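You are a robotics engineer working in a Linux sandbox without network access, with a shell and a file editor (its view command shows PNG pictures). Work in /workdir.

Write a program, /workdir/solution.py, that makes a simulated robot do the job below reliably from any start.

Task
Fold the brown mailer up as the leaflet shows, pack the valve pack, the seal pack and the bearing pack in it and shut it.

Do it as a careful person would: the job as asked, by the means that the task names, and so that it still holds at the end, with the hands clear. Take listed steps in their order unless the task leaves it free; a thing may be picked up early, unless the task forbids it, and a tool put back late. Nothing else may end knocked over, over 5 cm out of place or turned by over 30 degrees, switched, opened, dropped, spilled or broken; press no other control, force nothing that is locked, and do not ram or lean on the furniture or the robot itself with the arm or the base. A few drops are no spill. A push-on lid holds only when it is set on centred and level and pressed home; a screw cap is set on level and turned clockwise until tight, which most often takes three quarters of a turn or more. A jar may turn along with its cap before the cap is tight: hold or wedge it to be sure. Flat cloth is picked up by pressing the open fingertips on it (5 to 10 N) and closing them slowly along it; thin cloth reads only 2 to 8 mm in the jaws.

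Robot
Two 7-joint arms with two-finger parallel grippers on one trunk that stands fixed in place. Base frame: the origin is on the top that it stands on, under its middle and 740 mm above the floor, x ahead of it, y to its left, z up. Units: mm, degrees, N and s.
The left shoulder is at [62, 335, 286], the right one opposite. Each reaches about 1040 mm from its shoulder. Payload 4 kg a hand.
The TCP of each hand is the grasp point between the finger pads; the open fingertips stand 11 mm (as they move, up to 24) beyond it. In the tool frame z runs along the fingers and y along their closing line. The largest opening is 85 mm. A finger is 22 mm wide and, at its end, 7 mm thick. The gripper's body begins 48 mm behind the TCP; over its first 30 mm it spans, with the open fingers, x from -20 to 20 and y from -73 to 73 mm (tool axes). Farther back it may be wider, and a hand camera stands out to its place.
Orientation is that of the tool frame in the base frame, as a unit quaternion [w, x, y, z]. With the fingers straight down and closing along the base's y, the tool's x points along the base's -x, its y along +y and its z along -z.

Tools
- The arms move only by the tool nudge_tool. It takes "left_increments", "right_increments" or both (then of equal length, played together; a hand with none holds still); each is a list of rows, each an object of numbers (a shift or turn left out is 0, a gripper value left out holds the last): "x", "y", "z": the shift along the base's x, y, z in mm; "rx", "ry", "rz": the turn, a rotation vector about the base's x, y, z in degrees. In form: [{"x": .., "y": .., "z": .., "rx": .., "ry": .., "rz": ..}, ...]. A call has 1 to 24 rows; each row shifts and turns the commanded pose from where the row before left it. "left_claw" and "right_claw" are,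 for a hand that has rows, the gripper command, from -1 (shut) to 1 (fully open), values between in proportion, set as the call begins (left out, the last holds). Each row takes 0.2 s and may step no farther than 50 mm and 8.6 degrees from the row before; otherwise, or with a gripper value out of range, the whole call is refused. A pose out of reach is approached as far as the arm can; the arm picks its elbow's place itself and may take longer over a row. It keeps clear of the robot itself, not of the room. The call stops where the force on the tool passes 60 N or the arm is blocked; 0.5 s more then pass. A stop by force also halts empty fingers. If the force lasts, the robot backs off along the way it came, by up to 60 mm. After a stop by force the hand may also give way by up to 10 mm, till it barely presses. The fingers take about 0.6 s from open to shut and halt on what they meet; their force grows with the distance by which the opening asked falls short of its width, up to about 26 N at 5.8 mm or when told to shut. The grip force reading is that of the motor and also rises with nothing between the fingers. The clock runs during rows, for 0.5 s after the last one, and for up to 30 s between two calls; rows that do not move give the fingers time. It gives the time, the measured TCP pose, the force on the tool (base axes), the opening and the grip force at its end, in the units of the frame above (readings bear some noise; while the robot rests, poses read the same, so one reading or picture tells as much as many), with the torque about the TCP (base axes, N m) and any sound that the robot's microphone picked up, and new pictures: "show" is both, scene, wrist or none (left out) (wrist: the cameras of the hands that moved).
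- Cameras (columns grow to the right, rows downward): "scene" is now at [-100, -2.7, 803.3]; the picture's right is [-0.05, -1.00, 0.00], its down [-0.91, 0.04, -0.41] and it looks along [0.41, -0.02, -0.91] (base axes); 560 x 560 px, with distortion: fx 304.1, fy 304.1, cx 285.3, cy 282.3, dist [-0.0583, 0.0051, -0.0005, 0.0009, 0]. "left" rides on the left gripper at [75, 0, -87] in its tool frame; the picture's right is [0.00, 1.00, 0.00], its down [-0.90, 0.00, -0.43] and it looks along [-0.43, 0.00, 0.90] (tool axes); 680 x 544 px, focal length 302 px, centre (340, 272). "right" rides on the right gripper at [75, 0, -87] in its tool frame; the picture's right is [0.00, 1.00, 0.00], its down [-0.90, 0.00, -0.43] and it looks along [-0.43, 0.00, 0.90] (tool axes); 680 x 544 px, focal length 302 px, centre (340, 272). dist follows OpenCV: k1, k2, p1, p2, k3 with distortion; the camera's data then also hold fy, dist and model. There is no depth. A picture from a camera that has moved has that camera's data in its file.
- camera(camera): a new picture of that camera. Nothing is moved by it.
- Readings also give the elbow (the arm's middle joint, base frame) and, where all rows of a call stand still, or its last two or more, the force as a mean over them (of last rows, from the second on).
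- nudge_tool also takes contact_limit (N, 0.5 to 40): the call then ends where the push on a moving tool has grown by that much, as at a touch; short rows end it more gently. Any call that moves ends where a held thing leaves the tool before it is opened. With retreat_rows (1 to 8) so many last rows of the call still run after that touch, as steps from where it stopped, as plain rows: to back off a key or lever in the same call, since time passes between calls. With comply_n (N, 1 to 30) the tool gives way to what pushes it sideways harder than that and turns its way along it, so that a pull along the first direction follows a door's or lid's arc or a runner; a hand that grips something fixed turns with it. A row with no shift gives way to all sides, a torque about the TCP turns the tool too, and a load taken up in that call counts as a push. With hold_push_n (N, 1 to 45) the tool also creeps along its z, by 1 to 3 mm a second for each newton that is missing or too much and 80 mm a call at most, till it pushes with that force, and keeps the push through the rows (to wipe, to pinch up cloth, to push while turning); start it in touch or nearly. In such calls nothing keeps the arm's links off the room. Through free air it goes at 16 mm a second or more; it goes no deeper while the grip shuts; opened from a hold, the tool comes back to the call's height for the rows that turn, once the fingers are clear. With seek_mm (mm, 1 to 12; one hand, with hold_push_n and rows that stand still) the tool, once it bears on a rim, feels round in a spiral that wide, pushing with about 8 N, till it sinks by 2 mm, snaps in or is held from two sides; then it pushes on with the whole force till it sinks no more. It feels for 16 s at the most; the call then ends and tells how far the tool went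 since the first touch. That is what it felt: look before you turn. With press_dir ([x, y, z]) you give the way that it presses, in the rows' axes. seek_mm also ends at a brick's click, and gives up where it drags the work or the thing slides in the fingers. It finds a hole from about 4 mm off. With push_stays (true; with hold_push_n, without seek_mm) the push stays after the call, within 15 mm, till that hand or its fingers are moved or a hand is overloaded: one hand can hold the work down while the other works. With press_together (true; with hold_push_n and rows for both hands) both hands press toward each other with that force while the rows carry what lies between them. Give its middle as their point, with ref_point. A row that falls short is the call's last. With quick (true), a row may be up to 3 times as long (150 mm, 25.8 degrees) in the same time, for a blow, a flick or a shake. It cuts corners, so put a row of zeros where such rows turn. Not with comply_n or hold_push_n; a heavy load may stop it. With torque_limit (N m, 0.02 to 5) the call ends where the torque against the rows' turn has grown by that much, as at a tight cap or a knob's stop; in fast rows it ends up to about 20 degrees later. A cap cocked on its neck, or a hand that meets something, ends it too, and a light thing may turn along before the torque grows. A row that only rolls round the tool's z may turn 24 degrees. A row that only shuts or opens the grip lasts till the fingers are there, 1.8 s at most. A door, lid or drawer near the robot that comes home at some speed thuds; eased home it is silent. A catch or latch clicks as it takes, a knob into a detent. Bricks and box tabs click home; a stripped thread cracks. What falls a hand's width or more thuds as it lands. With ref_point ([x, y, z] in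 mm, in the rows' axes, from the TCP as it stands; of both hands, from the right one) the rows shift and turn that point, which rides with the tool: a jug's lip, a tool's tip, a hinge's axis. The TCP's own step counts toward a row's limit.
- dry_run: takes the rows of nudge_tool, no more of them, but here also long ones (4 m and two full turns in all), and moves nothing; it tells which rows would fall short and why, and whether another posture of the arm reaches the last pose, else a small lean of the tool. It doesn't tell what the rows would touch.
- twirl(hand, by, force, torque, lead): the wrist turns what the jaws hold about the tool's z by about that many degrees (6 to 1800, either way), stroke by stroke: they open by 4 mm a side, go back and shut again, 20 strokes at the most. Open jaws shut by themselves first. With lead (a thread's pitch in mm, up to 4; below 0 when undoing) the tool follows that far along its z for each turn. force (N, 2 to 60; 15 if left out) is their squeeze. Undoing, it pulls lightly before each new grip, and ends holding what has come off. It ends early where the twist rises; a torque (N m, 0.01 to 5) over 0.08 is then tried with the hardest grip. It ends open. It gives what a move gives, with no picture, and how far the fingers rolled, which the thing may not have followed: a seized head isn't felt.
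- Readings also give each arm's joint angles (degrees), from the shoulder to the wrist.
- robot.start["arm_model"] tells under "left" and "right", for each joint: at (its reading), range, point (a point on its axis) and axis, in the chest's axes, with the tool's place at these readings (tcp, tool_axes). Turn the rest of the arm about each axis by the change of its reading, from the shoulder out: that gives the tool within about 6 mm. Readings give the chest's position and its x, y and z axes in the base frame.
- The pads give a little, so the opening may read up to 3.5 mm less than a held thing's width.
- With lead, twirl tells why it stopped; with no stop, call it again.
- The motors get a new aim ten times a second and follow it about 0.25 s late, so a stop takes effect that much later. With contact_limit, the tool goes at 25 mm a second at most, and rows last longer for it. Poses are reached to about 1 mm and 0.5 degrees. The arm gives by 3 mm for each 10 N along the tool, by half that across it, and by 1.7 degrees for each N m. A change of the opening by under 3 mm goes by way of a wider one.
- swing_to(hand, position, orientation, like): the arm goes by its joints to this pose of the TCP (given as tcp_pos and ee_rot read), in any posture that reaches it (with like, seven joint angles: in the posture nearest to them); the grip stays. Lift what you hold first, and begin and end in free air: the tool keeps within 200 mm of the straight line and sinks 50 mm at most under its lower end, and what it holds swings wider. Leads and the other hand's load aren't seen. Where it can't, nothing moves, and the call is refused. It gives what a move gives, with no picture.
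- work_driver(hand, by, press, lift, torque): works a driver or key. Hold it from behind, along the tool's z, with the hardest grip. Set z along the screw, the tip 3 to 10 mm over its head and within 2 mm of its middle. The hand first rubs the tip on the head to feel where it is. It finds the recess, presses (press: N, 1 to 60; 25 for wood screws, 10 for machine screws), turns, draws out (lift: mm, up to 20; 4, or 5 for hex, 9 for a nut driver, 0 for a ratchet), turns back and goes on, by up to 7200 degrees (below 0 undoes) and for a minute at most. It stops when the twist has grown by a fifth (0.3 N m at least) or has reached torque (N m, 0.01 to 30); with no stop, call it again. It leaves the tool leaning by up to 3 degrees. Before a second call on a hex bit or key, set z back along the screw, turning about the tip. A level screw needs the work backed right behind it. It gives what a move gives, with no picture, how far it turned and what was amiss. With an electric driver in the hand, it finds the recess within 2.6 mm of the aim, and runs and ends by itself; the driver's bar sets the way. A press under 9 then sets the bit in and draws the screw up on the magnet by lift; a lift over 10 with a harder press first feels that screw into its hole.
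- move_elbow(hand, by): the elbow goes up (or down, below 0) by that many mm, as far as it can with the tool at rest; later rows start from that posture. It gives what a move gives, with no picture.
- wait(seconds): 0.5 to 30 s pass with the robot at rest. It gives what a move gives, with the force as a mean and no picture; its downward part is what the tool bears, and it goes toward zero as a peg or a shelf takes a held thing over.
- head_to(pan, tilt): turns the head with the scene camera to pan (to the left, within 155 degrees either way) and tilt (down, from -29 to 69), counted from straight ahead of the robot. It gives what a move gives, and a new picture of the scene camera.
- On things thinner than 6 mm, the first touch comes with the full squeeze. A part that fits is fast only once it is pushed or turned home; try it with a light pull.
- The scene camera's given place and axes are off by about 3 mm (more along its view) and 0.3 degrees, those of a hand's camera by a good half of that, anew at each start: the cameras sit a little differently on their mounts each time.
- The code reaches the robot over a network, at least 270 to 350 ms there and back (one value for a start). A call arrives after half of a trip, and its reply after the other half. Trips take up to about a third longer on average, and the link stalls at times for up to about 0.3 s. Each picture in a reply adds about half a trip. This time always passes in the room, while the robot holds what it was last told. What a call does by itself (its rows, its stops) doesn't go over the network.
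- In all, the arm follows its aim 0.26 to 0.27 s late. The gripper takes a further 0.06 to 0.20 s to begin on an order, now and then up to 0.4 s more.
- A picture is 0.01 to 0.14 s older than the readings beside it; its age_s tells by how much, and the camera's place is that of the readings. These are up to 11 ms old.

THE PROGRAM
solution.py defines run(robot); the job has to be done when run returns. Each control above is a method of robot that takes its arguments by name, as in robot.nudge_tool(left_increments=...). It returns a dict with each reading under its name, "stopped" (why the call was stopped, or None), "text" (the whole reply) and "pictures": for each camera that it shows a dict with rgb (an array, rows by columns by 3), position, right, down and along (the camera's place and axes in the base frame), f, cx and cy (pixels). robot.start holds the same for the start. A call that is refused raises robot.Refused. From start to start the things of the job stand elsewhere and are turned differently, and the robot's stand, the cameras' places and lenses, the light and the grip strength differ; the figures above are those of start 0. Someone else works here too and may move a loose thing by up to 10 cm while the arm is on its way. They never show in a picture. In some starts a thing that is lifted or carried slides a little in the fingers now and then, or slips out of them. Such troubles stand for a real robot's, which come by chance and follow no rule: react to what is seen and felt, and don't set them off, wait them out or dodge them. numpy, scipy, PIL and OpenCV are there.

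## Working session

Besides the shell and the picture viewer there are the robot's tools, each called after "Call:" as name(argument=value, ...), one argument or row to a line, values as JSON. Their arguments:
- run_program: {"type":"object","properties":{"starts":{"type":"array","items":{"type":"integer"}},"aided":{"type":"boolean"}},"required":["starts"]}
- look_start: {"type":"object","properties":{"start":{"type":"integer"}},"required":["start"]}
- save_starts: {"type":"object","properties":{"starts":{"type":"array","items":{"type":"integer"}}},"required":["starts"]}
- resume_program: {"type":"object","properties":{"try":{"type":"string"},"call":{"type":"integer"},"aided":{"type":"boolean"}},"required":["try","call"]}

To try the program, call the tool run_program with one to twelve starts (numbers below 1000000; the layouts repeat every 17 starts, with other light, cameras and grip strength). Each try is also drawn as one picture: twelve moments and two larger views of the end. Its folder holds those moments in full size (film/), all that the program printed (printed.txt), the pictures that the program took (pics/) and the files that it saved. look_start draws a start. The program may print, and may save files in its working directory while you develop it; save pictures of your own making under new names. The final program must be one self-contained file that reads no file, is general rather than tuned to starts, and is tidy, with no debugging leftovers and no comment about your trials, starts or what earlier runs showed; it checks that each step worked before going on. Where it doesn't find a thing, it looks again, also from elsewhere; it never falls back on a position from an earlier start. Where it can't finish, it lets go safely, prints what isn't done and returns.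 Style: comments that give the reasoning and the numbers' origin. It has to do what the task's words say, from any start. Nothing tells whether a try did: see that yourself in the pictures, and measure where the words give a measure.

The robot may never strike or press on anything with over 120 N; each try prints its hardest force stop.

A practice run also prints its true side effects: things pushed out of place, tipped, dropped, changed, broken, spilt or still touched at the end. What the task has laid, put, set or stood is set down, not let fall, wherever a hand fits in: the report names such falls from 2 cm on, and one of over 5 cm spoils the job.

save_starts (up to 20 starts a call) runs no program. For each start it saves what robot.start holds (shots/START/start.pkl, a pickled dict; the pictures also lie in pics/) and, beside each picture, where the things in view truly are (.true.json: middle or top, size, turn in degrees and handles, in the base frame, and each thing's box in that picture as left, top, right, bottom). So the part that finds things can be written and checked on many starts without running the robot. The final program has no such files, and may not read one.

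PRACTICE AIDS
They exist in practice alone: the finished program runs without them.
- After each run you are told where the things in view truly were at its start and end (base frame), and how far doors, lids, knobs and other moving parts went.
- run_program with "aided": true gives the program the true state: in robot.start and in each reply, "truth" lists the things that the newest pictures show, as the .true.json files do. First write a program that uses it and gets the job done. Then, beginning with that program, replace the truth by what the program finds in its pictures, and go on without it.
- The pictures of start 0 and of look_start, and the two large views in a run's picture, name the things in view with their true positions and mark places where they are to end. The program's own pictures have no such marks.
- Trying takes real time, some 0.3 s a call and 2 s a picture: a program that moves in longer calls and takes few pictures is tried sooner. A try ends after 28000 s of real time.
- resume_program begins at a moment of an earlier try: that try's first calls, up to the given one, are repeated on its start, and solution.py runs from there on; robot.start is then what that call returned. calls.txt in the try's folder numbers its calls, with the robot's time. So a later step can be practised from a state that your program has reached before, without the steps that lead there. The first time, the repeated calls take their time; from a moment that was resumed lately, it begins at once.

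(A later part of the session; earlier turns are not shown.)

Call:
run_program(
  starts=[120,122,124,125,127,129,130,132,134,141,142,149],
)

```text
start 120: the program ran to its end; ended at 842 s after 440 calls; force stops 0; side effects: none; picture: runs/063_start120/film.png
truly, at the start (base frame, mm): brown mailer middle [286.0, 82.0, 2.0], turned 69.0 degrees; valve pack middle [308.0, -263.0, 10.0], turned 145.0 degrees; brown mailer inside top [282.0, 84.0, 3.0], turned 69.0 degrees; seal pack middle [124.0, -247.0, 9.0], turned -170.0 degrees; bearing pack middle [226.0, 462.0, 9.0], turned -44.0 degrees; brown mailer right inner wall middle [363.0, 277.0, 2.0], turned to 0.0 degrees (shut 90.0, open 0.0); brown mailer right front ear middle [426.0, 172.0, 2.0], turned to -0.0 degrees (shut 90.0, open 0.0); brown mailer right wall top middle [350.0, 245.0, 2.0], turned to 0.0 degrees (shut 90.0, open 0.0); brown mailer left front ear middle [327.0, -79.0, 2.0], turned to -0.0 degrees (shut 90.0, open 0.0); brown mailer right outer wall middle [337.0, 213.0, 2.0], turned to 0.0 degrees (shut 90.0, open 0.0); brown mailer front wall middle [377.0, 46.0, 2.0], turned to 0.0 degrees (shut 90.0, open 0.0); brown mailer left outer wall middle [235.0, -48.0, 2.0], turned to 0.0 degrees (shut 90.0, open 0.0); brown mailer left wall top middle [222.0, -80.0, 2.0], turned to 0.0 degrees (shut 90.0, open 0.0); brown mailer right back ear middle [246.0, 243.0, 2.0], turned to 0.0 degrees (shut 90.0, open 0.0); brown mailer left inner wall middle [210.0, -112.0, 2.0], turned to 0.0 degrees (shut 90.0, open 0.0); brown mailer left back ear middle [147.0, -8.0, 2.0], turned to 0.0 degrees (shut 90.0, open 0.0)
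truly, at the end (base frame, mm): brown mailer right wall top middle [339.0, 108.0, 64.0], turned to 91.8 degrees (shut 90.0, open 0.0); brown mailer left wall top middle [341.0, -103.0, 64.0], turned to 92.4 degrees (shut 90.0, open 0.0); brown mailer right front ear middle [375.0, 108.0, 32.0], turned to 89.6 degrees (shut 90.0, open 0.0); brown mailer right outer wall middle [339.0, 111.0, 33.0], turned to 89.6 degrees (shut 90.0, open 0.0); brown mailer right lid wing middle [338.0, 98.0, 39.0], turned to 93.6 degrees (shut 90.0, open 0.0); brown mailer right inner wall middle [339.0, 104.0, 33.0], turned to 87.5 degrees (shut 90.0, open 0.0); brown mailer left outer wall middle [341.0, -106.0, 33.0], turned to 89.6 degrees (shut 90.0, open 0.0); brown mailer left lid wing middle [341.0, -92.0, 39.0], turned to 95.0 degrees (shut 90.0, open 0.0); brown mailer left inner wall middle [341.0, -99.0, 33.0], turned to 86.9 degrees (shut 90.0, open 0.0); brown mailer lid middle [339.0, 2.0, 62.0], turned to 91.7 degrees (shut 90.0, open 0.0); brown mailer front wall middle [406.0, 3.0, 33.0], turned to 90.0 degrees (shut 90.0, open 0.0); brown mailer tuck flap middle [403.0, 3.0, 32.0], turned to 87.9 degrees (shut 90.0, open 0.0); brown mailer back wall middle [274.0, 2.0, 33.0], turned to 90.4 degrees (shut 90.0, open 0.0)
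truly, parts that move: brown mailer right inner wall turns from 90 (shut) to 0 (open) degrees: 0 at the start, 0 to 138.8 on the way, 87.5 at the end; brown mailer right front ear turns from 90 (shut) to 0 (open) degrees: -0 at the start, -5.4 to 143.6 on the way, 89.6 at the end; brown mailer right wall top turns from 90 (shut) to 0 (open) degrees: 0 at the start, -1.5 to 93.8 on the way, 91.8 at the end; brown mailer left front ear turns from 90 (shut) to 0 (open) degrees: -0 at the start, -5.4 to 144.5 on the way, 90 at the end; brown mailer right outer wall turns from 90 (shut) to 0 (open) degrees: 0 at the start, -2 to 96 on the way, 89.6 at the end; brown mailer front wall turns from 90 (shut) to 0 (open) degrees: 0 at the start, -38.9 to 137.5 on the way, 90 at the end; brown mailer left outer wall turns from 90 (shut) to 0 (open) degrees: 0 at the start, -2 to 95.6 on the way, 89.6 at the end; brown mailer left wall top turns from 90 (shut) to 0 (open) degrees: 0 at the start, -1.5 to 94.6 on the way, 92.4 at the end
fold_wing_1 fold_wing_-1 bend_tuck_folding push_lid shut !!(stopped in row 2 (left hand): the force on the too)@419 shut stand_back [440 842s] cpu 76

start 122: the program ran to its end; ended at 947 s after 511 calls; force stops 0; side effects: none; picture: runs/063_start122/film.png
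truly, at the start (base frame, mm): brown mailer middle [221.0, 333.0, 2.0], turned 111.0 degrees; valve pack middle [210.0, -64.0, 10.0], turned 154.0 degrees; brown mailer inside top [218.0, 331.0, 3.0], turned 111.0 degrees; seal pack middle [130.0, 55.0, 9.0], turned 161.0 degrees; bearing pack middle [66.0, 654.0, 9.0], turned 27.0 degrees; brown mailer left inner wall middle [297.0, 138.0, 2.0], turned to 0.0 degrees (shut 90.0, open 0.0); brown mailer left wall top middle [285.0, 170.0, 2.0], turned to 0.0 degrees (shut 90.0, open 0.0); brown mailer left outer wall middle [272.0, 202.0, 2.0], turned to 0.0 degrees (shut 90.0, open 0.0); brown mailer left front ear middle [360.0, 242.0, 2.0], turned to -0.0 degrees (shut 90.0, open 0.0); brown mailer left back ear middle [180.0, 172.0, 2.0], turned to 0.0 degrees (shut 90.0, open 0.0); brown mailer right front ear middle [262.0, 493.0, 2.0], turned to -0.0 degrees (shut 90.0, open 0.0); brown mailer front wall middle [312.0, 368.0, 2.0], turned to 0.0 degrees (shut 90.0, open 0.0); brown mailer left lid wing middle [83.0, 149.0, 2.0], turned to 0.0 degrees (shut 90.0, open 0.0); brown mailer right outer wall middle [170.0, 463.0, 2.0], turned to 0.0 degrees (shut 90.0, open 0.0); brown mailer back wall middle [130.0, 297.0, 2.0], turned to -0.0 degrees (shut 90.0, open 0.0)
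truly, at the end (base frame, mm): brown mailer middle [338.0, -1.0, 2.0], turned 88.0 degrees; brown mailer inside top [334.0, -1.0, 3.0], turned 88.0 degrees; brown mailer right wall top middle [341.0, 104.0, 64.0], turned to 91.9 degrees (shut 90.0, open 0.0); brown mailer left wall top middle [335.0, -106.0, 65.0], turned to 90.6 degrees (shut 90.0, open 0.0); brown mailer left front ear middle [374.0, -107.0, 34.0], turned to 89.5 degrees (shut 90.0, open 0.0); brown mailer right outer wall middle [342.0, 108.0, 33.0], turned to 89.6 degrees (shut 90.0, open 0.0); brown mailer right lid wing middle [338.0, 94.0, 39.0], turned to 95.0 degrees (shut 90.0, open 0.0); brown mailer left outer wall middle [335.0, -109.0, 33.0], turned to 89.5 degrees (shut 90.0, open 0.0); brown mailer right inner wall middle [341.0, 101.0, 33.0], turned to 87.4 degrees (shut 90.0, open 0.0); brown mailer left lid wing middle [333.0, -95.0, 39.0], turned to 95.6 degrees (shut 90.0, open 0.0); brown mailer left inner wall middle [336.0, -102.0, 33.0], turned to 88.8 degrees (shut 90.0, open 0.0); brown mailer lid middle [335.0, -1.0, 62.0], turned to 93.9 degrees (shut 90.0, open 0.0); brown mailer front wall middle [407.0, -3.0, 33.0], turned to 86.2 degrees (shut 90.0, open 0.0); brown mailer tuck flap middle [401.0, -3.0, 32.0], turned to 85.3 degrees (shut 90.0, open 0.0); brown mailer back wall middle [271.0, 1.0, 33.0], turned to 88.1 degrees (shut 90.0, open 0.0)
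truly, parts that move: brown mailer left inner wall turns from 90 (shut) to 0 (open) degrees: 0 at the start, 0 to 139.2 on the way, 88.8 at the end; brown mailer left wall top turns from 90 (shut) to 0 (open) degrees: 0 at the start, -1.4 to 94.1 on the way, 90.6 at the end; brown mailer left outer wall turns from 90 (shut) to 0 (open) degrees: 0 at the start, -1.6 to 96.1 on the way, 89.5 at the end; brown mailer left front ear turns from 90 (shut) to 0 (open) degrees: -0 at the start, -2.7 to 148.1 on the way, 89.5 at the end; brown mailer left back ear turns from 90 (shut) to 0 (open) degrees: 0 at the start, 0 to 149.6 on the way, 89.6 at the end; brown mailer right front ear turns from 90 (shut) to 0 (open) degrees: -0 at the start, -2.7 to 141.9 on the way, 89.6 at the end; brown mailer front wall turns from 90 (shut) to 0 (open) degrees: 0 at the start, -38.5 to 135.8 on the way, 86.2 at the end; brown mailer left lid wing turns from 90 (shut) to 0 (open) degrees: 0 at the start, -0.6 to 160.1 on the way, 95.6 at the end
carry_bearing_berths fold_wing_1 fold_wing_-1 bend_tuck_folding push_lid shut push_lid_94_91 stand_back [511 947s] cpu 83

start 124: the program ran to its end; ended at 915 s after 483 calls; force stops 0; side effects: none; picture: runs/063_start124/film.png
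truly, at the start (base frame, mm): brown mailer middle [253.0, 398.0, 2.0], turned -160.0 degrees; valve pack middle [508.0, 626.0, 10.0], turned -87.0 degrees; brown mailer inside top [254.0, 394.0, 3.0], turned -160.0 degrees; seal pack middle [574.0, 382.0, 9.0], turned -91.0 degrees; bearing pack middle [90.0, 158.0, 9.0], turned 1.0 degrees; leaflet middle [526.0, 15.0, 133.0], turned -129.0 degrees; brown mailer tuck flap middle [351.0, 128.0, 2.0], turned to -0.0 degrees (shut 90.0, open 0.0); brown mailer left front ear middle [347.0, 535.0, 2.0], turned to -0.0 degrees (shut 90.0, open 0.0); brown mailer left inner wall middle [450.0, 469.0, 2.0], turned to 0.0 degrees (shut 90.0, open 0.0); brown mailer left wall top middle [417.0, 457.0, 2.0], turned to 0.0 degrees (shut 90.0, open 0.0); brown mailer left outer wall middle [385.0, 445.0, 2.0], turned to 0.0 degrees (shut 90.0, open 0.0); brown mailer lid middle [319.0, 215.0, 2.0], turned to -0.0 degrees (shut 90.0, open 0.0); brown mailer right lid wing middle [206.0, 173.0, 2.0], turned to 0.0 degrees (shut 90.0, open 0.0); brown mailer left back ear middle [413.0, 353.0, 2.0], turned to 0.0 degrees (shut 90.0, open 0.0); brown mailer left lid wing middle [433.0, 254.0, 2.0], turned to 0.0 degrees (shut 90.0, open 0.0); brown mailer front wall middle [220.0, 490.0, 2.0], turned to 0.0 degrees (shut 90.0, open 0.0)
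truly, at the end (base frame, mm): brown mailer middle [295.0, 237.0, 2.0], turned 64.0 degrees; brown mailer inside top [292.0, 239.0, 3.0], turned 64.0 degrees; brown mailer right wall top middle [342.0, 331.0, 64.0], turned to 92.6 degrees (shut 90.0, open 0.0); leaflet middle [526.0, 15.0, 133.0], turned -129.0 degrees; brown mailer front wall middle [356.0, 208.0, 33.0], turned to 89.5 degrees (shut 90.0, open 0.0); brown mailer lid middle [292.0, 238.0, 62.0], turned to 93.9 degrees (shut 90.0, open 0.0); brown mailer tuck flap middle [351.0, 210.0, 32.0], turned to 85.4 degrees (shut 90.0, open 0.0); brown mailer right lid wing middle [335.0, 323.0, 39.0], turned to 94.8 degrees (shut 90.0, open 0.0); brown mailer right inner wall middle [340.0, 328.0, 33.0], turned to 86.8 degrees (shut 90.0, open 0.0); brown mailer right outer wall middle [343.0, 334.0, 33.0], turned to 89.6 degrees (shut 90.0, open 0.0); brown mailer left wall top middle [249.0, 142.0, 64.0], turned to 92.0 degrees (shut 90.0, open 0.0); brown mailer left lid wing middle [251.0, 152.0, 39.0], turned to 93.4 degrees (shut 90.0, open 0.0); brown mailer back wall middle [235.0, 266.0, 33.0], turned to 88.1 degrees (shut 90.0, open 0.0); brown mailer left inner wall middle [251.0, 146.0, 33.0], turned to 87.3 degrees (shut 90.0, open 0.0); brown mailer left outer wall middle [248.0, 139.0, 33.0], turned to 89.6 degrees (shut 90.0, open 0.0)
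truly, parts that move: brown mailer tuck flap turns from 90 (shut) to 0 (open) degrees: -0 at the start, -2.2 to 106.4 on the way, 85.4 at the end; brown mailer left front ear turns from 90 (shut) to 0 (open) degrees: -0 at the start, -3.9 to 148 on the way, 89.6 at the end; brown mailer left inner wall turns from 90 (shut) to 0 (open) degrees: 0 at the start, 0 to 139.8 on the way, 87.3 at the end; brown mailer left wall top turns from 90 (shut) to 0 (open) degrees: 0 at the start, -1.2 to 94.5 on the way, 92 at the end; brown mailer left outer wall turns from 90 (shut) to 0 (open) degrees: 0 at the start, 0 to 95.3 on the way, 89.6 at the end; brown mailer lid turns from 90 (shut) to 0 (open) degrees: -0 at the start, -11.2 to 93.9 on the way, 93.9 at the end; brown mailer right lid wing turns from 90 (shut) to 0 (open) degrees: 0 at the start, -2 to 159 on the way, 94.8 at the end; brown mailer left back ear turns from 90 (shut) to 0 (open) degrees: 0 at the start, 0 to 149.8 on the way, 89.6 at the end
carry_seal_berths carry_bearing_berths fold_wing_1 fold_wing_-1 bend_tuck_folding push_lid shut stand_back [483 915s] cpu 91

start 125: the program ran to its end; ended at 1059 s after 518 calls; force stops 0; side effects: none; picture: runs/063_start125/film.png
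truly, at the start (base frame, mm): brown mailer middle [128.0, -138.0, 2.0], turned -92.0 degrees; valve pack middle [91.0, 211.0, 10.0], turned 97.0 degrees; brown mailer inside top [132.0, -139.0, 3.0], turned -92.0 degrees; seal pack middle [377.0, 52.0, 9.0], turned 171.0 degrees; bearing pack middle [250.0, -430.0, 9.0], turned 32.0 degrees; brown mailer left lid wing middle [328.0, -24.0, 2.0], turned to 0.0 degrees (shut 90.0, open 0.0); leaflet middle [572.0, -74.0, 133.0], turned -90.0 degrees; brown mailer left back ear middle [229.0, -7.0, 2.0], turned to 0.0 degrees (shut 90.0, open 0.0); brown mailer tuck flap middle [415.0, -148.0, 2.0], turned to -0.0 degrees (shut 90.0, open 0.0); brown mailer lid middle [322.0, -145.0, 2.0], turned to -0.0 degrees (shut 90.0, open 0.0); brown mailer right lid wing middle [320.0, -265.0, 2.0], turned to 0.0 degrees (shut 90.0, open 0.0); brown mailer back wall middle [226.0, -142.0, 2.0], turned to -0.0 degrees (shut 90.0, open 0.0); brown mailer left outer wall middle [133.0, 2.0, 2.0], turned to 0.0 degrees (shut 90.0, open 0.0); brown mailer left wall top middle [134.0, 36.0, 2.0], turned to 0.0 degrees (shut 90.0, open 0.0); brown mailer left inner wall middle [135.0, 71.0, 2.0], turned to 0.0 degrees (shut 90.0, open 0.0); brown mailer right back ear middle [220.0, -276.0, 2.0], turned to 0.0 degrees (shut 90.0, open 0.0)
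truly, at the end (base frame, mm): brown mailer middle [300.0, -2.0, 2.0], turned 90.0 degrees; leaflet middle [572.0, -74.0, 133.0], turned -90.0 degrees; brown mailer left wall top middle [300.0, -107.0, 64.0], turned to 92.1 degrees (shut 90.0, open 0.0); brown mailer right wall top middle [300.0, 104.0, 64.0], turned to 92.0 degrees (shut 90.0, open 0.0); brown mailer left outer wall middle [300.0, -110.0, 33.0], turned to 89.6 degrees (shut 90.0, open 0.0); brown mailer left lid wing middle [300.0, -96.0, 39.0], turned to 95.5 degrees (shut 90.0, open 0.0); brown mailer left inner wall middle [300.0, -103.0, 33.0], turned to 87.3 degrees (shut 90.0, open 0.0); brown mailer right outer wall middle [300.0, 107.0, 33.0], turned to 89.6 degrees (shut 90.0, open 0.0); brown mailer right lid wing middle [300.0, 93.0, 39.0], turned to 94.9 degrees (shut 90.0, open 0.0); brown mailer right inner wall middle [300.0, 100.0, 33.0], turned to 87.3 degrees (shut 90.0, open 0.0); brown mailer front wall middle [367.0, -2.0, 33.0], turned to 89.1 degrees (shut 90.0, open 0.0); brown mailer tuck flap middle [364.0, -2.0, 32.0], turned to 88.8 degrees (shut 90.0, open 0.0); brown mailer lid middle [299.0, -2.0, 62.0], turned to 90.8 degrees (shut 90.0, open 0.0); brown mailer back wall middle [234.0, -2.0, 33.0], turned to 91.2 degrees (shut 90.0, open 0.0)
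truly, parts that move: brown mailer left lid wing turns from 90 (shut) to 0 (open) degrees: 0 at the start, 0 to 160.8 on the way, 95.5 at the end; brown mailer left back ear turns from 90 (shut) to 0 (open) degrees: 0 at the start, 0 to 150.9 on the way, 89.6 at the end; brown mailer tuck flap turns from 90 (shut) to 0 (open) degrees: -0 at the start, -0.9 to 115.4 on the way, 88.8 at the end; brown mailer lid turns from 90 (shut) to 0 (open) degrees: -0 at the start, -13.9 to 90.8 on the way, 90.8 at the end; brown mailer right lid wing turns from 90 (shut) to 0 (open) degrees: 0 at the start, -3.3 to 161.8 on the way, 94.9 at the end; brown mailer back wall turns from 90 (shut) to 0 (open) degrees: -0 at the start, -0 to 137.9 on the way, 91.2 at the end; brown mailer left outer wall turns from 90 (shut) to 0 (open) degrees: 0 at the start, -2 to 93.9 on the way, 89.6 at the end; brown mailer left wall top turns from 90 (shut) to 0 (open) degrees: 0 at the start, -1.2 to 93.9 on the way, 92.1 at the end
carry_seal_berths carry_bearing_berths fold_wing_1 fold_wing_-1 bend_tuck_folding push_lid shut stand_back [518 1059s] cpu 188

start 127: the program ran to its end; ended at 863 s after 469 calls; force stops 0; side effects: none; picture: runs/063_start127/film.png
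truly, at the start (base frame, mm): brown mailer middle [278.0, -13.0, 2.0], turned 74.0 degrees; valve pack middle [287.0, -348.0, 10.0], turned -115.0 degrees; brown mailer inside top [274.0, -12.0, 3.0], turned 74.0 degrees; seal pack middle [51.0, -211.0, 9.0], turned 180.0 degrees; bearing pack middle [319.0, 338.0, 9.0], turned -44.0 degrees; brown mailer right front ear middle [407.0, 91.0, 2.0], turned to -0.0 degrees (shut 90.0, open 0.0); brown mailer right outer wall middle [316.0, 122.0, 2.0], turned to 0.0 degrees (shut 90.0, open 0.0); brown mailer right wall top middle [325.0, 156.0, 2.0], turned to 0.0 degrees (shut 90.0, open 0.0); brown mailer right inner wall middle [334.0, 189.0, 2.0], turned to 0.0 degrees (shut 90.0, open 0.0); brown mailer front wall middle [372.0, -39.0, 2.0], turned to 0.0 degrees (shut 90.0, open 0.0); brown mailer left front ear middle [334.0, -169.0, 2.0], turned to -0.0 degrees (shut 90.0, open 0.0); brown mailer right back ear middle [221.0, 143.0, 2.0], turned to 0.0 degrees (shut 90.0, open 0.0); brown mailer back wall middle [183.0, 14.0, 2.0], turned to -0.0 degrees (shut 90.0, open 0.0); brown mailer left inner wall middle [221.0, -214.0, 2.0], turned to 0.0 degrees (shut 90.0, open 0.0); brown mailer left wall top middle [230.0, -181.0, 2.0], turned to 0.0 degrees (shut 90.0, open 0.0); brown mailer left outer wall middle [240.0, -148.0, 2.0], turned to 0.0 degrees (shut 90.0, open 0.0)
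truly, at the end (base frame, mm): brown mailer middle [337.0, 1.0, 2.0], turned 89.0 degrees; brown mailer right wall top middle [339.0, 106.0, 64.0], turned to 91.7 degrees (shut 90.0, open 0.0); brown mailer left wall top middle [335.0, -104.0, 64.0], turned to 92.3 degrees (shut 90.0, open 0.0); brown mailer right front ear middle [375.0, 105.0, 31.0], turned to 89.6 degrees (shut 90.0, open 0.0); brown mailer left front ear middle [371.0, -105.0, 31.0], turned to 89.6 degrees (shut 90.0, open 0.0); brown mailer right outer wall middle [339.0, 110.0, 33.0], turned to 89.6 degrees (shut 90.0, open 0.0); brown mailer left outer wall middle [335.0, -108.0, 33.0], turned to 89.6 degrees (shut 90.0, open 0.0); brown mailer right inner wall middle [339.0, 102.0, 33.0], turned to 87.7 degrees (shut 90.0, open 0.0); brown mailer left inner wall middle [335.0, -100.0, 33.0], turned to 87.1 degrees (shut 90.0, open 0.0); brown mailer left lid wing middle [330.0, -93.0, 39.0], turned to 97.4 degrees (shut 90.0, open 0.0); brown mailer right back ear middle [300.0, 107.0, 34.0], turned to 89.6 degrees (shut 90.0, open 0.0); brown mailer lid middle [331.0, 1.0, 62.0], turned to 95.9 degrees (shut 90.0, open 0.0); brown mailer front wall middle [403.0, 0.0, 33.0], turned to 90.8 degrees (shut 90.0, open 0.0); brown mailer tuck flap middle [398.0, 0.0, 32.0], turned to 83.2 degrees (shut 90.0, open 0.0); brown mailer back wall middle [268.0, 2.0, 33.0], turned to 86.1 degrees (shut 90.0, open 0.0)
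truly, parts that move: brown mailer right front ear turns from 90 (shut) to 0 (open) degrees: -0 at the start, -3.2 to 142.7 on the way, 89.6 at the end; brown mailer right outer wall turns from 90 (shut) to 0 (open) degrees: 0 at the start, -1.5 to 95.1 on the way, 89.6 at the end; brown mailer right wall top turns from 90 (shut) to 0 (open) degrees: 0 at the start, -1.5 to 93.8 on the way, 91.7 at the end; brown mailer right inner wall turns from 90 (shut) to 0 (open) degrees: 0 at the start, 0 to 139.8 on the way, 87.7 at the end; brown mailer front wall turns from 90 (shut) to 0 (open) degrees: 0 at the start, -38.8 to 136.1 on the way, 90.8 at the end; brown mailer left front ear turns from 90 (shut) to 0 (open) degrees: -0 at the start, -3.2 to 145.4 on the way, 89.6 at the end; brown mailer right back ear turns from 90 (shut) to 0 (open) degrees: 0 at the start, 0 to 149 on the way, 89.6 at the end; brown mailer back wall turns from 90 (shut) to 0 (open) degrees: -0 at the start, -0 to 137.2 on the way, 86.1 at the end
carry_seal_berths carry_bearing_berths fold_wing_1 fold_wing_-1 bend_tuck_folding push_lid shut stand_back [469 863s] cpu 79

start 129: the program ran to its end; ended at 1024 s after 543 calls; force stops 0; side effects: none; picture: runs/063_start129/film.png
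truly, at the start (base frame, mm): brown mailer middle [186.0, -153.0, 2.0], turned -85.0 degrees; valve pack middle [43.0, 184.0, 10.0], turned -46.0 degrees; brown mailer inside top [189.0, -153.0, 3.0], turned -85.0 degrees; seal pack middle [245.0, 156.0, 9.0], turned 175.0 degrees; bearing pack middle [254.0, -447.0, 9.0], turned -15.0 degrees; leaflet middle [602.0, -231.0, 133.0], turned -93.0 degrees; brown mailer tuck flap middle [472.0, -128.0, 2.0], turned to -0.0 degrees (shut 90.0, open 0.0); brown mailer left lid wing middle [370.0, -16.0, 2.0], turned to 0.0 degrees (shut 90.0, open 0.0); brown mailer lid middle [379.0, -136.0, 2.0], turned to -0.0 degrees (shut 90.0, open 0.0); brown mailer left back ear middle [270.0, -10.0, 2.0], turned to 0.0 degrees (shut 90.0, open 0.0); brown mailer right inner wall middle [204.0, -362.0, 2.0], turned to 0.0 degrees (shut 90.0, open 0.0); brown mailer back wall middle [283.0, -145.0, 2.0], turned to -0.0 degrees (shut 90.0, open 0.0); brown mailer right lid wing middle [392.0, -256.0, 2.0], turned to 0.0 degrees (shut 90.0, open 0.0); brown mailer right back ear middle [294.0, -279.0, 2.0], turned to 0.0 degrees (shut 90.0, open 0.0); brown mailer right wall top middle [201.0, -328.0, 2.0], turned to 0.0 degrees (shut 90.0, open 0.0)
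truly, at the end (base frame, mm): brown mailer middle [341.0, 5.0, 2.0], turned 91.0 degrees; leaflet middle [602.0, -231.0, 133.0], turned -93.0 degrees; brown mailer right wall top middle [339.0, 111.0, 64.0], turned to 92.0 degrees (shut 90.0, open 0.0); brown mailer left wall top middle [342.0, -100.0, 64.0], turned to 92.7 degrees (shut 90.0, open 0.0); brown mailer right front ear middle [376.0, 111.0, 31.0], turned to 89.6 degrees (shut 90.0, open 0.0); brown mailer left front ear middle [378.0, -99.0, 31.0], turned to 89.6 degrees (shut 90.0, open 0.0); brown mailer right outer wall middle [339.0, 114.0, 33.0], turned to 89.6 degrees (shut 90.0, open 0.0); brown mailer right inner wall middle [340.0, 107.0, 33.0], turned to 87.4 degrees (shut 90.0, open 0.0); brown mailer right lid wing middle [335.0, 100.0, 39.0], turned to 96.0 degrees (shut 90.0, open 0.0); brown mailer left outer wall middle [342.0, -103.0, 33.0], turned to 89.6 degrees (shut 90.0, open 0.0); brown mailer left inner wall middle [342.0, -96.0, 33.0], turned to 86.6 degrees (shut 90.0, open 0.0); brown mailer left lid wing middle [337.0, -89.0, 39.0], turned to 97.1 degrees (shut 90.0, open 0.0); brown mailer right back ear middle [301.0, 110.0, 34.0], turned to 89.6 degrees (shut 90.0, open 0.0); brown mailer lid middle [335.0, 5.0, 62.0], turned to 95.7 degrees (shut 90.0, open 0.0); brown mailer front wall middle [407.0, 6.0, 33.0], turned to 90.7 degrees (shut 90.0, open 0.0); brown mailer tuck flap middle [402.0, 6.0, 32.0], turned to 83.4 degrees (shut 90.0, open 0.0)
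truly, parts that move: brown mailer tuck flap turns from 90 (shut) to 0 (open) degrees: -0 at the start, -1.2 to 106.7 on the way, 83.4 at the end; brown mailer left lid wing turns from 90 (shut) to 0 (open) degrees: 0 at the start, -1.2 to 163 on the way, 97.1 at the end; brown mailer lid turns from 90 (shut) to 0 (open) degrees: -0 at the start, -12.3 to 95.7 on the way, 95.7 at the end; brown mailer left back ear turns from 90 (shut) to 0 (open) degrees: 0 at the start, 0 to 151.6 on the way, 90 at the end; brown mailer right inner wall turns from 90 (shut) to 0 (open) degrees: 0 at the start, 0 to 139.7 on the way, 87.4 at the end; brown mailer back wall turns from 90 (shut) to 0 (open) degrees: -0 at the start, -0 to 137.6 on the way, 86.3 at the end; brown mailer right lid wing turns from 90 (shut) to 0 (open) degrees: 0 at the start, -3.1 to 160.8 on the way, 96 at the end; brown mailer right back ear turns from 90 (shut) to 0 (open) degrees: 0 at the start, -0.6 to 150.8 on the way, 89.6 at the end
carry_seal_berths carry_bearing_berths fold_wing_1 fold_wing_-1 bend_tuck_folding push_lid shut stand_back [543 1023s] cpu 116

start 130: the program ran to its end; ended at 952 s after 510 calls; force stops 0; side effects: none; picture: runs/063_start130/film.png
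truly, at the start (base frame, mm): brown mailer middle [233.0, -239.0, 2.0], turned 81.0 degrees; valve pack middle [247.0, -588.0, 10.0], turned -51.0 degrees; brown mailer inside top [229.0, -238.0, 3.0], turned 81.0 degrees; seal pack middle [-7.0, -600.0, 9.0], turned 140.0 degrees; bearing pack middle [121.0, 103.0, 9.0], turned 162.0 degrees; brown mailer right front ear middle [349.0, -121.0, 2.0], turned to -0.0 degrees (shut 90.0, open 0.0); brown mailer left front ear middle [307.0, -387.0, 2.0], turned to -0.0 degrees (shut 90.0, open 0.0); brown mailer front wall middle [329.0, -254.0, 2.0], turned to 0.0 degrees (shut 90.0, open 0.0); brown mailer right inner wall middle [266.0, -32.0, 2.0], turned to 0.0 degrees (shut 90.0, open 0.0); brown mailer right wall top middle [260.0, -66.0, 2.0], turned to 0.0 degrees (shut 90.0, open 0.0); brown mailer right outer wall middle [255.0, -101.0, 2.0], turned to 0.0 degrees (shut 90.0, open 0.0); brown mailer left inner wall middle [200.0, -445.0, 2.0], turned to 0.0 degrees (shut 90.0, open 0.0); brown mailer left wall top middle [205.0, -411.0, 2.0], turned to 0.0 degrees (shut 90.0, open 0.0); brown mailer left outer wall middle [211.0, -377.0, 2.0], turned to 0.0 degrees (shut 90.0, open 0.0)
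truly, at the end (base frame, mm): brown mailer middle [319.0, 3.0, 2.0], turned 91.0 degrees; brown mailer right wall top middle [318.0, 109.0, 64.0], turned to 91.7 degrees (shut 90.0, open 0.0); brown mailer left wall top middle [321.0, -102.0, 64.0], turned to 92.1 degrees (shut 90.0, open 0.0); brown mailer right front ear middle [354.0, 109.0, 31.0], turned to 89.6 degrees (shut 90.0, open 0.0); brown mailer left front ear middle [357.0, -101.0, 31.0], turned to 89.6 degrees (shut 90.0, open 0.0); brown mailer right outer wall middle [318.0, 112.0, 33.0], turned to 89.6 degrees (shut 90.0, open 0.0); brown mailer left outer wall middle [321.0, -105.0, 33.0], turned to 89.6 degrees (shut 90.0, open 0.0); brown mailer right lid wing middle [315.0, 98.0, 39.0], turned to 96.4 degrees (shut 90.0, open 0.0); brown mailer right inner wall middle [318.0, 105.0, 33.0], turned to 87.6 degrees (shut 90.0, open 0.0); brown mailer left inner wall middle [321.0, -98.0, 33.0], turned to 87.2 degrees (shut 90.0, open 0.0); brown mailer left lid wing middle [318.0, -90.0, 39.0], turned to 98.6 degrees (shut 90.0, open 0.0); brown mailer front wall middle [385.0, 4.0, 33.0], turned to 90.6 degrees (shut 90.0, open 0.0); brown mailer lid middle [316.0, 3.0, 62.0], turned to 93.7 degrees (shut 90.0, open 0.0); brown mailer tuck flap middle [381.0, 4.0, 32.0], turned to 85.7 degrees (shut 90.0, open 0.0); brown mailer back wall middle [252.0, 3.0, 33.0], turned to 88.4 degrees (shut 90.0, open 0.0)
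truly, parts that move: brown mailer right front ear turns from 90 (shut) to 0 (open) degrees: -0 at the start, -2 to 142.2 on the way, 89.6 at the end; brown mailer left front ear turns from 90 (shut) to 0 (open) degrees: -0 at the start, -2 to 144.1 on the way, 89.6 at the end; brown mailer front wall turns from 90 (shut) to 0 (open) degrees: 0 at the start, -39.2 to 135.4 on the way, 90.6 at the end; brown mailer right inner wall turns from 90 (shut) to 0 (open) degrees: 0 at the start, 0 to 137.6 on the way, 87.6 at the end; brown mailer right wall top turns from 90 (shut) to 0 (open) degrees: 0 at the start, -1.6 to 93.9 on the way, 91.7 at the end; brown mailer right outer wall turns from 90 (shut) to 0 (open) degrees: 0 at the start, -1.9 to 95.1 on the way, 89.6 at the end; brown mailer left inner wall turns from 90 (shut) to 0 (open) degrees: 0 at the start, 0 to 134.8 on the way, 87.2 at the end; brown mailer left wall top turns from 90 (shut) to 0 (open) degrees: 0 at the start, -1.3 to 94.3 on the way, 92.1 at the end
carry_seal_berths carry_bearing_berths fold_wing_1 fold_wing_-1 bend_tuck_folding push_lid shut stand_back [510 951s] cpu 79

start 132: the program ran to its end; ended at 933 s after 503 calls; force stops 0; side effects: none; picture: runs/063_start132/film.png
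truly, at the start (base frame, mm): brown mailer middle [244.0, 449.0, 2.0], turned -147.0 degrees; valve pack middle [528.0, 603.0, 10.0], turned -179.0 degrees; brown mailer inside top [246.0, 446.0, 3.0], turned -147.0 degrees; seal pack middle [533.0, 455.0, 9.0], turned 157.0 degrees; bearing pack middle [167.0, 127.0, 9.0], turned -71.0 degrees; leaflet middle [591.0, 112.0, 133.0], turned -123.0 degrees; brown mailer tuck flap middle [399.0, 208.0, 2.0], turned to -0.0 degrees (shut 90.0, open 0.0); brown mailer left wall top middle [391.0, 544.0, 2.0], turned to 0.0 degrees (shut 90.0, open 0.0); brown mailer left outer wall middle [361.0, 525.0, 2.0], turned to 0.0 degrees (shut 90.0, open 0.0); brown mailer left inner wall middle [420.0, 562.0, 2.0], turned to 0.0 degrees (shut 90.0, open 0.0); brown mailer left back ear middle [409.0, 441.0, 2.0], turned to 0.0 degrees (shut 90.0, open 0.0); brown mailer right lid wing middle [248.0, 219.0, 2.0], turned to 0.0 degrees (shut 90.0, open 0.0); brown mailer left front ear middle [305.0, 604.0, 2.0], turned to -0.0 degrees (shut 90.0, open 0.0); brown mailer left lid wing middle [451.0, 350.0, 2.0], turned to 0.0 degrees (shut 90.0, open 0.0); brown mailer lid middle [349.0, 286.0, 2.0], turned to -0.0 degrees (shut 90.0, open 0.0); brown mailer back wall middle [297.0, 367.0, 2.0], turned to -0.0 degrees (shut 90.0, open 0.0)
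truly, at the end (base frame, mm): brown mailer middle [316.0, 200.0, 2.0], turned 75.0 degrees; brown mailer right wall top middle [344.0, 301.0, 64.0], turned to 92.5 degrees (shut 90.0, open 0.0); brown mailer lid middle [315.0, 200.0, 62.0], turned to 91.5 degrees (shut 90.0, open 0.0); brown mailer front wall middle [381.0, 182.0, 33.0], turned to 89.8 degrees (shut 90.0, open 0.0); leaflet middle [591.0, 112.0, 133.0], turned -123.0 degrees; brown mailer right lid wing middle [341.0, 291.0, 39.0], turned to 95.2 degrees (shut 90.0, open 0.0); brown mailer right inner wall middle [343.0, 298.0, 33.0], turned to 86.8 degrees (shut 90.0, open 0.0); brown mailer right outer wall middle [344.0, 305.0, 33.0], turned to 89.6 degrees (shut 90.0, open 0.0); brown mailer left wall top middle [289.0, 98.0, 64.0], turned to 92.1 degrees (shut 90.0, open 0.0); brown mailer left outer wall middle [288.0, 95.0, 33.0], turned to 89.6 degrees (shut 90.0, open 0.0); brown mailer left lid wing middle [292.0, 108.0, 39.0], turned to 95.8 degrees (shut 90.0, open 0.0); brown mailer left inner wall middle [290.0, 102.0, 33.0], turned to 87.3 degrees (shut 90.0, open 0.0); brown mailer back wall middle [252.0, 217.0, 33.0], turned to 90.5 degrees (shut 90.0, open 0.0)
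truly, parts that move: brown mailer tuck flap turns from 90 (shut) to 0 (open) degrees: -0 at the start, -0.5 to 112.9 on the way, 88 at the end; brown mailer left wall top turns from 90 (shut) to 0 (open) degrees: 0 at the start, -1.4 to 94.2 on the way, 92.1 at the end; brown mailer left outer wall turns from 90 (shut) to 0 (open) degrees: 0 at the start, -0.1 to 94.7 on the way, 89.6 at the end; brown mailer left inner wall turns from 90 (shut) to 0 (open) degrees: 0 at the start, 0 to 139.3 on the way, 87.3 at the end; brown mailer left back ear turns from 90 (shut) to 0 (open) degrees: 0 at the start, 0 to 149.8 on the way, 89.6 at the end; brown mailer right lid wing turns from 90 (shut) to 0 (open) degrees: 0 at the start, -3.1 to 159.7 on the way, 95.2 at the end; brown mailer left front ear turns from 90 (shut) to 0 (open) degrees: -0 at the start, -3.1 to 144.7 on the way, 89.6 at the end; brown mailer left lid wing turns from 90 (shut) to 0 (open) degrees: 0 at the start, -0.8 to 161.3 on the way, 95.8 at the end
carry_seal_berths carry_bearing_berths fold_wing_1 fold_wing_-1 bend_tuck_folding push_lid shut stand_back [503 932s] cpu 89

start 134: the program ran to its end; ended at 1169 s after 609 calls; force stops 0; side effects: none; picture: runs/063_start134/film.png
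truly, at the start (base frame, mm): brown mailer middle [289.0, 194.0, 2.0], turned 108.0 degrees; valve pack middle [64.0, -148.0, 10.0], turned 146.0 degrees; brown mailer inside top [285.0, 192.0, 3.0], turned 108.0 degrees; seal pack middle [316.0, -118.0, 9.0], turned -1.0 degrees; bearing pack middle [224.0, 497.0, 9.0], turned 122.0 degrees; brown mailer left wall top middle [343.0, 27.0, 2.0], turned to 0.0 degrees (shut 90.0, open 0.0); brown mailer left inner wall middle [353.0, -6.0, 2.0], turned to 0.0 degrees (shut 90.0, open 0.0); brown mailer left outer wall middle [332.0, 60.0, 2.0], turned to 0.0 degrees (shut 90.0, open 0.0); brown mailer left front ear middle [422.0, 95.0, 2.0], turned to -0.0 degrees (shut 90.0, open 0.0); brown mailer left back ear middle [238.0, 36.0, 2.0], turned to 0.0 degrees (shut 90.0, open 0.0); brown mailer front wall middle [382.0, 224.0, 2.0], turned to 0.0 degrees (shut 90.0, open 0.0); brown mailer right front ear middle [340.0, 352.0, 2.0], turned to -0.0 degrees (shut 90.0, open 0.0); brown mailer back wall middle [196.0, 163.0, 2.0], turned to -0.0 degrees (shut 90.0, open 0.0); brown mailer left lid wing middle [139.0, 19.0, 2.0], turned to 0.0 degrees (shut 90.0, open 0.0); brown mailer right inner wall middle [225.0, 393.0, 2.0], turned to 0.0 degrees (shut 90.0, open 0.0); brown mailer right wall top middle [235.0, 360.0, 2.0], turned to 0.0 degrees (shut 90.0, open 0.0)
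truly, at the end (base frame, mm): brown mailer middle [341.0, -6.0, 2.0], turned 92.0 degrees; brown mailer left wall top middle [344.0, -111.0, 64.0], turned to 92.8 degrees (shut 90.0, open 0.0); brown mailer right wall top middle [338.0, 99.0, 64.0], turned to 92.4 degrees (shut 90.0, open 0.0); brown mailer left front ear middle [380.0, -110.0, 31.0], turned to 89.6 degrees (shut 90.0, open 0.0); brown mailer right front ear middle [374.0, 100.0, 31.0], turned to 89.6 degrees (shut 90.0, open 0.0); brown mailer left outer wall middle [344.0, -115.0, 33.0], turned to 89.6 degrees (shut 90.0, open 0.0); brown mailer right outer wall middle [338.0, 102.0, 33.0], turned to 89.6 degrees (shut 90.0, open 0.0); brown mailer left lid wing middle [340.0, -101.0, 39.0], turned to 96.9 degrees (shut 90.0, open 0.0); brown mailer left inner wall middle [344.0, -108.0, 33.0], turned to 86.5 degrees (shut 90.0, open 0.0); brown mailer right inner wall middle [338.0, 95.0, 33.0], turned to 86.9 degrees (shut 90.0, open 0.0); brown mailer lid middle [337.0, -6.0, 62.0], turned to 94.8 degrees (shut 90.0, open 0.0); brown mailer front wall middle [407.0, -5.0, 33.0], turned to 90.8 degrees (shut 90.0, open 0.0); brown mailer tuck flap middle [403.0, -5.0, 32.0], turned to 84.4 degrees (shut 90.0, open 0.0); brown mailer back wall middle [273.0, -8.0, 33.0], turned to 87.2 degrees (shut 90.0, open 0.0)
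truly, parts that move: brown mailer left wall top turns from 90 (shut) to 0 (open) degrees: 0 at the start, -1.4 to 94.5 on the way, 92.8 at the end; brown mailer left inner wall turns from 90 (shut) to 0 (open) degrees: 0 at the start, -1.4 to 138.9 on the way, 86.5 at the end; brown mailer left outer wall turns from 90 (shut) to 0 (open) degrees: 0 at the start, -3.8 to 94.9 on the way, 89.6 at the end; brown mailer left front ear turns from 90 (shut) to 0 (open) degrees: -0 at the start, -3.8 to 147.1 on the way, 89.6 at the end; brown mailer left back ear turns from 90 (shut) to 0 (open) degrees: 0 at the start, -1.4 to 148.8 on the way, 90 at the end; brown mailer front wall turns from 90 (shut) to 0 (open) degrees: 0 at the start, -39.4 to 136.5 on the way, 90.8 at the end; brown mailer right front ear turns from 90 (shut) to 0 (open) degrees: -0 at the start, -3.8 to 138.1 on the way, 89.6 at the end; brown mailer back wall turns from 90 (shut) to 0 (open) degrees: -0 at the start, -0.3 to 137.8 on the way, 87.2 at the end
!!(stopped in row 3 (left hand): the held thing left )@507 carry_bearing_berths fold_wing_1 fold_wing_-1 bend_tuck_folding push_lid shut stand_back [609 1169s] cpu 105

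start 141: the program ran to its end; ended at 804 s after 432 calls; force stops 0; side effects: spares mailer flap is still touched; picture: runs/063_start141/film.png
truly, at the start (base frame, mm): brown mailer middle [253.0, 398.0, 2.0], turned -160.0 degrees; valve pack middle [508.0, 626.0, 10.0], turned -87.0 degrees; brown mailer inside top [254.0, 394.0, 3.0], turned -160.0 degrees; seal pack middle [574.0, 382.0, 9.0], turned -91.0 degrees; bearing pack middle [90.0, 158.0, 9.0], turned 1.0 degrees; leaflet middle [526.0, 15.0, 133.0], turned -129.0 degrees; brown mailer tuck flap middle [351.0, 128.0, 2.0], turned to -0.0 degrees (shut 90.0, open 0.0); brown mailer left front ear middle [347.0, 535.0, 2.0], turned to -0.0 degrees (shut 90.0, open 0.0); brown mailer lid middle [319.0, 215.0, 2.0], turned to -0.0 degrees (shut 90.0, open 0.0); brown mailer left inner wall middle [450.0, 469.0, 2.0], turned to 0.0 degrees (shut 90.0, open 0.0); brown mailer left wall top middle [417.0, 457.0, 2.0], turned to 0.0 degrees (shut 90.0, open 0.0); brown mailer right lid wing middle [206.0, 173.0, 2.0], turned to 0.0 degrees (shut 90.0, open 0.0); brown mailer left outer wall middle [385.0, 445.0, 2.0], turned to 0.0 degrees (shut 90.0, open 0.0); brown mailer left lid wing middle [433.0, 254.0, 2.0], turned to 0.0 degrees (shut 90.0, open 0.0); brown mailer front wall middle [220.0, 490.0, 2.0], turned to 0.0 degrees (shut 90.0, open 0.0); brown mailer back wall middle [286.0, 306.0, 2.0], turned to -0.0 degrees (shut 90.0, open 0.0)
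truly, at the end (base frame, mm): brown mailer middle [366.0, 5.0, 46.0], turned 41.0 degrees; seal pack middle [396.0, -14.0, 34.0], turned 129.0 degrees; brown mailer tuck flap middle [414.0, -32.0, 264.0], turned to -40.4 degrees (shut 90.0, open 0.0); brown mailer left lid wing middle [291.0, -80.0, 197.0], turned to -12.7 degrees (shut 90.0, open 0.0); brown mailer lid middle [383.0, -3.0, 186.0], turned to 10.6 degrees (shut 90.0, open 0.0); brown mailer left wall top middle [312.0, -88.0, 103.0], turned to 93.7 degrees (shut 90.0, open 0.0); brown mailer right lid wing middle [466.0, 44.0, 167.0], turned to 96.5 degrees (shut 90.0, open 0.0); brown mailer back wall middle [342.0, 37.0, 110.0], turned to 86.0 degrees (shut 90.0, open 0.0); brown mailer left inner wall middle [302.0, -74.0, 77.0], turned to 85.7 degrees (shut 90.0, open 0.0); brown mailer left outer wall middle [297.0, -78.0, 78.0], turned to 89.6 degrees (shut 90.0, open 0.0); brown mailer right back ear middle [438.0, 87.0, 88.0], turned to 89.6 degrees (shut 90.0, open 0.0); brown mailer right wall top middle [470.0, 50.0, 92.0], turned to 92.7 degrees (shut 90.0, open 0.0); brown mailer front wall middle [413.0, -49.0, 35.0], turned to 91.1 degrees (shut 90.0, open 0.0); brown mailer right inner wall middle [455.0, 60.0, 66.0], turned to 86.6 degrees (shut 90.0, open 0.0); brown mailer right outer wall middle [460.0, 64.0, 66.0], turned to 89.6 degrees (shut 90.0, open 0.0); leaflet middle [557.0, -39.0, 133.0], turned -135.0 degrees
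truly, parts that move: brown mailer tuck flap turns from 90 (shut) to 0 (open) degrees: -0 at the start, -44.2 to 0.9 on the way, -40.4 at the end; brown mailer left front ear turns from 90 (shut) to 0 (open) degrees: -0 at the start, -3.7 to 140 on the way, 89.6 at the end; brown mailer lid turns from 90 (shut) to 0 (open) degrees: -0 at the start, -0.7 to 94.2 on the way, 10.6 at the end; brown mailer left inner wall turns from 90 (shut) to 0 (open) degrees: 0 at the start, 0 to 138.7 on the way, 85.7 at the end; brown mailer left wall top turns from 90 (shut) to 0 (open) degrees: 0 at the start, -1.2 to 95 on the way, 93.7 at the end; brown mailer right lid wing turns from 90 (shut) to 0 (open) degrees: 0 at the start, -3.2 to 161.6 on the way, 96.5 at the end; brown mailer left outer wall turns from 90 (shut) to 0 (open) degrees: 0 at the start, -0.3 to 94.7 on the way, 89.6 at the end; brown mailer left lid wing turns from 90 (shut) to 0 (open) degrees: 0 at the start, -27 to 0.8 on the way, -12.7 at the end
Stopped: a panel does not stay folded. Not done: fold the lid's wings and tuck flap; shut the lid.
stand_back fold_wing_-1 !!(the arms find no way to work together)@422 fold_wing_-1 !!(the arms find no way to work together)@425 fold_wing_-1 !!(the arms find no way to work together)@428 stand_back [432 804s] cpu 97

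start 142: the program ran to its end; ended at 1044 s after 539 calls; force stops 0; side effects: none; picture: runs/063_start142/film.png
truly, at the start (base frame, mm): brown mailer middle [128.0, -138.0, 2.0], turned -92.0 degrees; valve pack middle [91.0, 211.0, 10.0], turned 97.0 degrees; brown mailer inside top [132.0, -139.0, 3.0], turned -92.0 degrees; seal pack middle [377.0, 52.0, 9.0], turned 171.0 degrees; bearing pack middle [250.0, -430.0, 9.0], turned 32.0 degrees; leaflet middle [572.0, -74.0, 133.0], turned -90.0 degrees; brown mailer tuck flap middle [415.0, -148.0, 2.0], turned to -0.0 degrees (shut 90.0, open 0.0); brown mailer left lid wing middle [328.0, -24.0, 2.0], turned to 0.0 degrees (shut 90.0, open 0.0); brown mailer lid middle [322.0, -145.0, 2.0], turned to -0.0 degrees (shut 90.0, open 0.0); brown mailer right lid wing middle [320.0, -265.0, 2.0], turned to 0.0 degrees (shut 90.0, open 0.0); brown mailer left back ear middle [229.0, -7.0, 2.0], turned to 0.0 degrees (shut 90.0, open 0.0); brown mailer right back ear middle [220.0, -276.0, 2.0], turned to 0.0 degrees (shut 90.0, open 0.0)
truly, at the end (base frame, mm): leaflet middle [572.0, -74.0, 133.0], turned -90.0 degrees; brown mailer right wall top middle [299.0, 111.0, 64.0], turned to 92.0 degrees (shut 90.0, open 0.0); brown mailer left wall top middle [302.0, -99.0, 64.0], turned to 92.2 degrees (shut 90.0, open 0.0); brown mailer left front ear middle [339.0, -98.0, 31.0], turned to 89.6 degrees (shut 90.0, open 0.0); brown mailer right outer wall middle [299.0, 115.0, 33.0], turned to 89.6 degrees (shut 90.0, open 0.0); brown mailer right lid wing middle [297.0, 102.0, 39.0], turned to 92.0 degrees (shut 90.0, open 0.0); brown mailer right inner wall middle [299.0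, 108.0, 33.0], turned to 87.3 degrees (shut 90.0, open 0.0); brown mailer left outer wall middle [302.0, -102.0, 33.0], turned to 89.6 degrees (shut 90.0, open 0.0); brown mailer left inner wall middle [302.0, -95.0, 33.0], turned to 87.2 degrees (shut 90.0, open 0.0); brown mailer left lid wing middle [300.0, -88.0, 39.0], turned to 97.6 degrees (shut 90.0, open 0.0); brown mailer front wall middle [367.0, 7.0, 33.0], turned to 90.9 degrees (shut 90.0, open 0.0); brown mailer tuck flap middle [363.0, 7.0, 32.0], turned to 85.8 degrees (shut 90.0, open 0.0); brown mailer lid middle [298.0, 6.0, 62.0], turned to 93.6 degrees (shut 90.0, open 0.0); brown mailer back wall middle [233.0, 5.0, 33.0], turned to 88.5 degrees (shut 90.0, open 0.0)
truly, parts that move: brown mailer tuck flap turns from 90 (shut) to 0 (open) degrees: -0 at the start, -0 to 110.7 on the way, 85.8 at the end; brown mailer left lid wing turns from 90 (shut) to 0 (open) degrees: 0 at the start, -0.8 to 163.4 on the way, 97.6 at the end; brown mailer lid turns from 90 (shut) to 0 (open) degrees: -0 at the start, -13.7 to 93.6 on the way, 93.6 at the end; brown mailer right lid wing turns from 90 (shut) to 0 (open) degrees: 0 at the start, -2.2 to 154.2 on the way, 92 at the end; brown mailer left back ear turns from 90 (shut) to 0 (open) degrees: 0 at the start, 0 to 149.3 on the way, 90 at the end; brown mailer right back ear turns from 90 (shut) to 0 (open) degrees: 0 at the start, -0.6 to 149.4 on the way, 89.6 at the end; brown mailer back wall turns from 90 (shut) to 0 (open) degrees: -0 at the start, -0 to 137.3 on the way, 88.5 at the end; brown mailer right outer wall turns from 90 (shut) to 0 (open) degrees: 0 at the start, -1.7 to 93.3 on the way, 89.6 at the end
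carry_seal_berths carry_bearing_berths fold_wing_1 fold_wing_-1 bend_tuck_folding push_lid shut stand_back [539 1044s] cpu 187

start 149: the program ran to its end; ended at 946 s after 526 calls; force stops 0; side effects: none; picture: runs/063_start149/film.png
truly, at the start (base frame, mm): brown mailer middle [244.0, 449.0, 2.0], turned -147.0 degrees; valve pack middle [528.0, 603.0, 10.0], turned -179.0 degrees; brown mailer inside top [246.0, 446.0, 3.0], turned -147.0 degrees; seal pack middle [533.0, 455.0, 9.0], turned 157.0 degrees; bearing pack middle [167.0, 127.0, 9.0], turned -71.0 degrees; brown mailer left inner wall middle [420.0, 562.0, 2.0], turned to 0.0 degrees (shut 90.0, open 0.0); leaflet middle [591.0, 112.0, 133.0], turned -123.0 degrees; brown mailer left wall top middle [391.0, 544.0, 2.0], turned to 0.0 degrees (shut 90.0, open 0.0); brown mailer left outer wall middle [361.0, 525.0, 2.0], turned to 0.0 degrees (shut 90.0, open 0.0); brown mailer left front ear middle [305.0, 604.0, 2.0], turned to -0.0 degrees (shut 90.0, open 0.0); brown mailer tuck flap middle [399.0, 208.0, 2.0], turned to -0.0 degrees (shut 90.0, open 0.0); brown mailer left back ear middle [409.0, 441.0, 2.0], turned to 0.0 degrees (shut 90.0, open 0.0); brown mailer right lid wing middle [248.0, 219.0, 2.0], turned to 0.0 degrees (shut 90.0, open 0.0); brown mailer lid middle [349.0, 286.0, 2.0], turned to -0.0 degrees (shut 90.0, open 0.0); brown mailer left lid wing middle [451.0, 350.0, 2.0], turned to 0.0 degrees (shut 90.0, open 0.0); brown mailer front wall middle [191.0, 532.0, 2.0], turned to 0.0 degrees (shut 90.0, open 0.0)
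truly, at the end (base frame, mm): brown mailer middle [336.0, 232.0, 2.0], turned 64.0 degrees; brown mailer right wall top middle [382.0, 326.0, 64.0], turned to 92.0 degrees (shut 90.0, open 0.0); brown mailer lid middle [335.0, 232.0, 62.0], turned to 91.1 degrees (shut 90.0, open 0.0); brown mailer front wall middle [396.0, 202.0, 33.0], turned to 89.4 degrees (shut 90.0, open 0.0); brown mailer right lid wing middle [377.0, 316.0, 39.0], turned to 97.1 degrees (shut 90.0, open 0.0); leaflet middle [591.0, 112.0, 133.0], turned -123.0 degrees; brown mailer right inner wall middle [381.0, 323.0, 33.0], turned to 87.3 degrees (shut 90.0, open 0.0); brown mailer right outer wall middle [384.0, 329.0, 33.0], turned to 89.6 degrees (shut 90.0, open 0.0); brown mailer left wall top middle [289.0, 137.0, 64.0], turned to 92.1 degrees (shut 90.0, open 0.0); brown mailer left lid wing middle [294.0, 147.0, 39.0], turned to 97.3 degrees (shut 90.0, open 0.0); brown mailer back wall middle [277.0, 261.0, 33.0], turned to 91.0 degrees (shut 90.0, open 0.0); brown mailer left inner wall middle [291.0, 141.0, 33.0], turned to 87.2 degrees (shut 90.0, open 0.0); brown mailer left outer wall middle [288.0, 134.0, 33.0], turned to 89.6 degrees (shut 90.0, open 0.0)
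truly, parts that move: brown mailer left inner wall turns from 90 (shut) to 0 (open) degrees: 0 at the start, 0 to 140 on the way, 87.2 at the end; brown mailer left wall top turns from 90 (shut) to 0 (open) degrees: 0 at the start, -1.2 to 94 on the way, 92.1 at the end; brown mailer left outer wall turns from 90 (shut) to 0 (open) degrees: 0 at the start, 0 to 94.8 on the way, 89.6 at the end; brown mailer left front ear turns from 90 (shut) to 0 (open) degrees: -0 at the start, -3 to 145.8 on the way, 89.6 at the end; brown mailer tuck flap turns from 90 (shut) to 0 (open) degrees: -0 at the start, -0.5 to 111.8 on the way, 88.5 at the end; brown mailer left back ear turns from 90 (shut) to 0 (open) degrees: 0 at the start, 0 to 147.5 on the way, 89.5 at the end; brown mailer right lid wing turns from 90 (shut) to 0 (open) degrees: 0 at the start, -2.8 to 162.7 on the way, 97.1 at the end; brown mailer lid turns from 90 (shut) to 0 (open) degrees: -0 at the start, -18.8 to 91.1 on the way, 91.1 at the end
fold_wing_1 fold_wing_-1 bend_tuck_folding !!(stopped in row 9 (right hand): the arm was blocked)@474 bend_tuck_folding push_lid shut stand_back [526 946s] cpu 100
```

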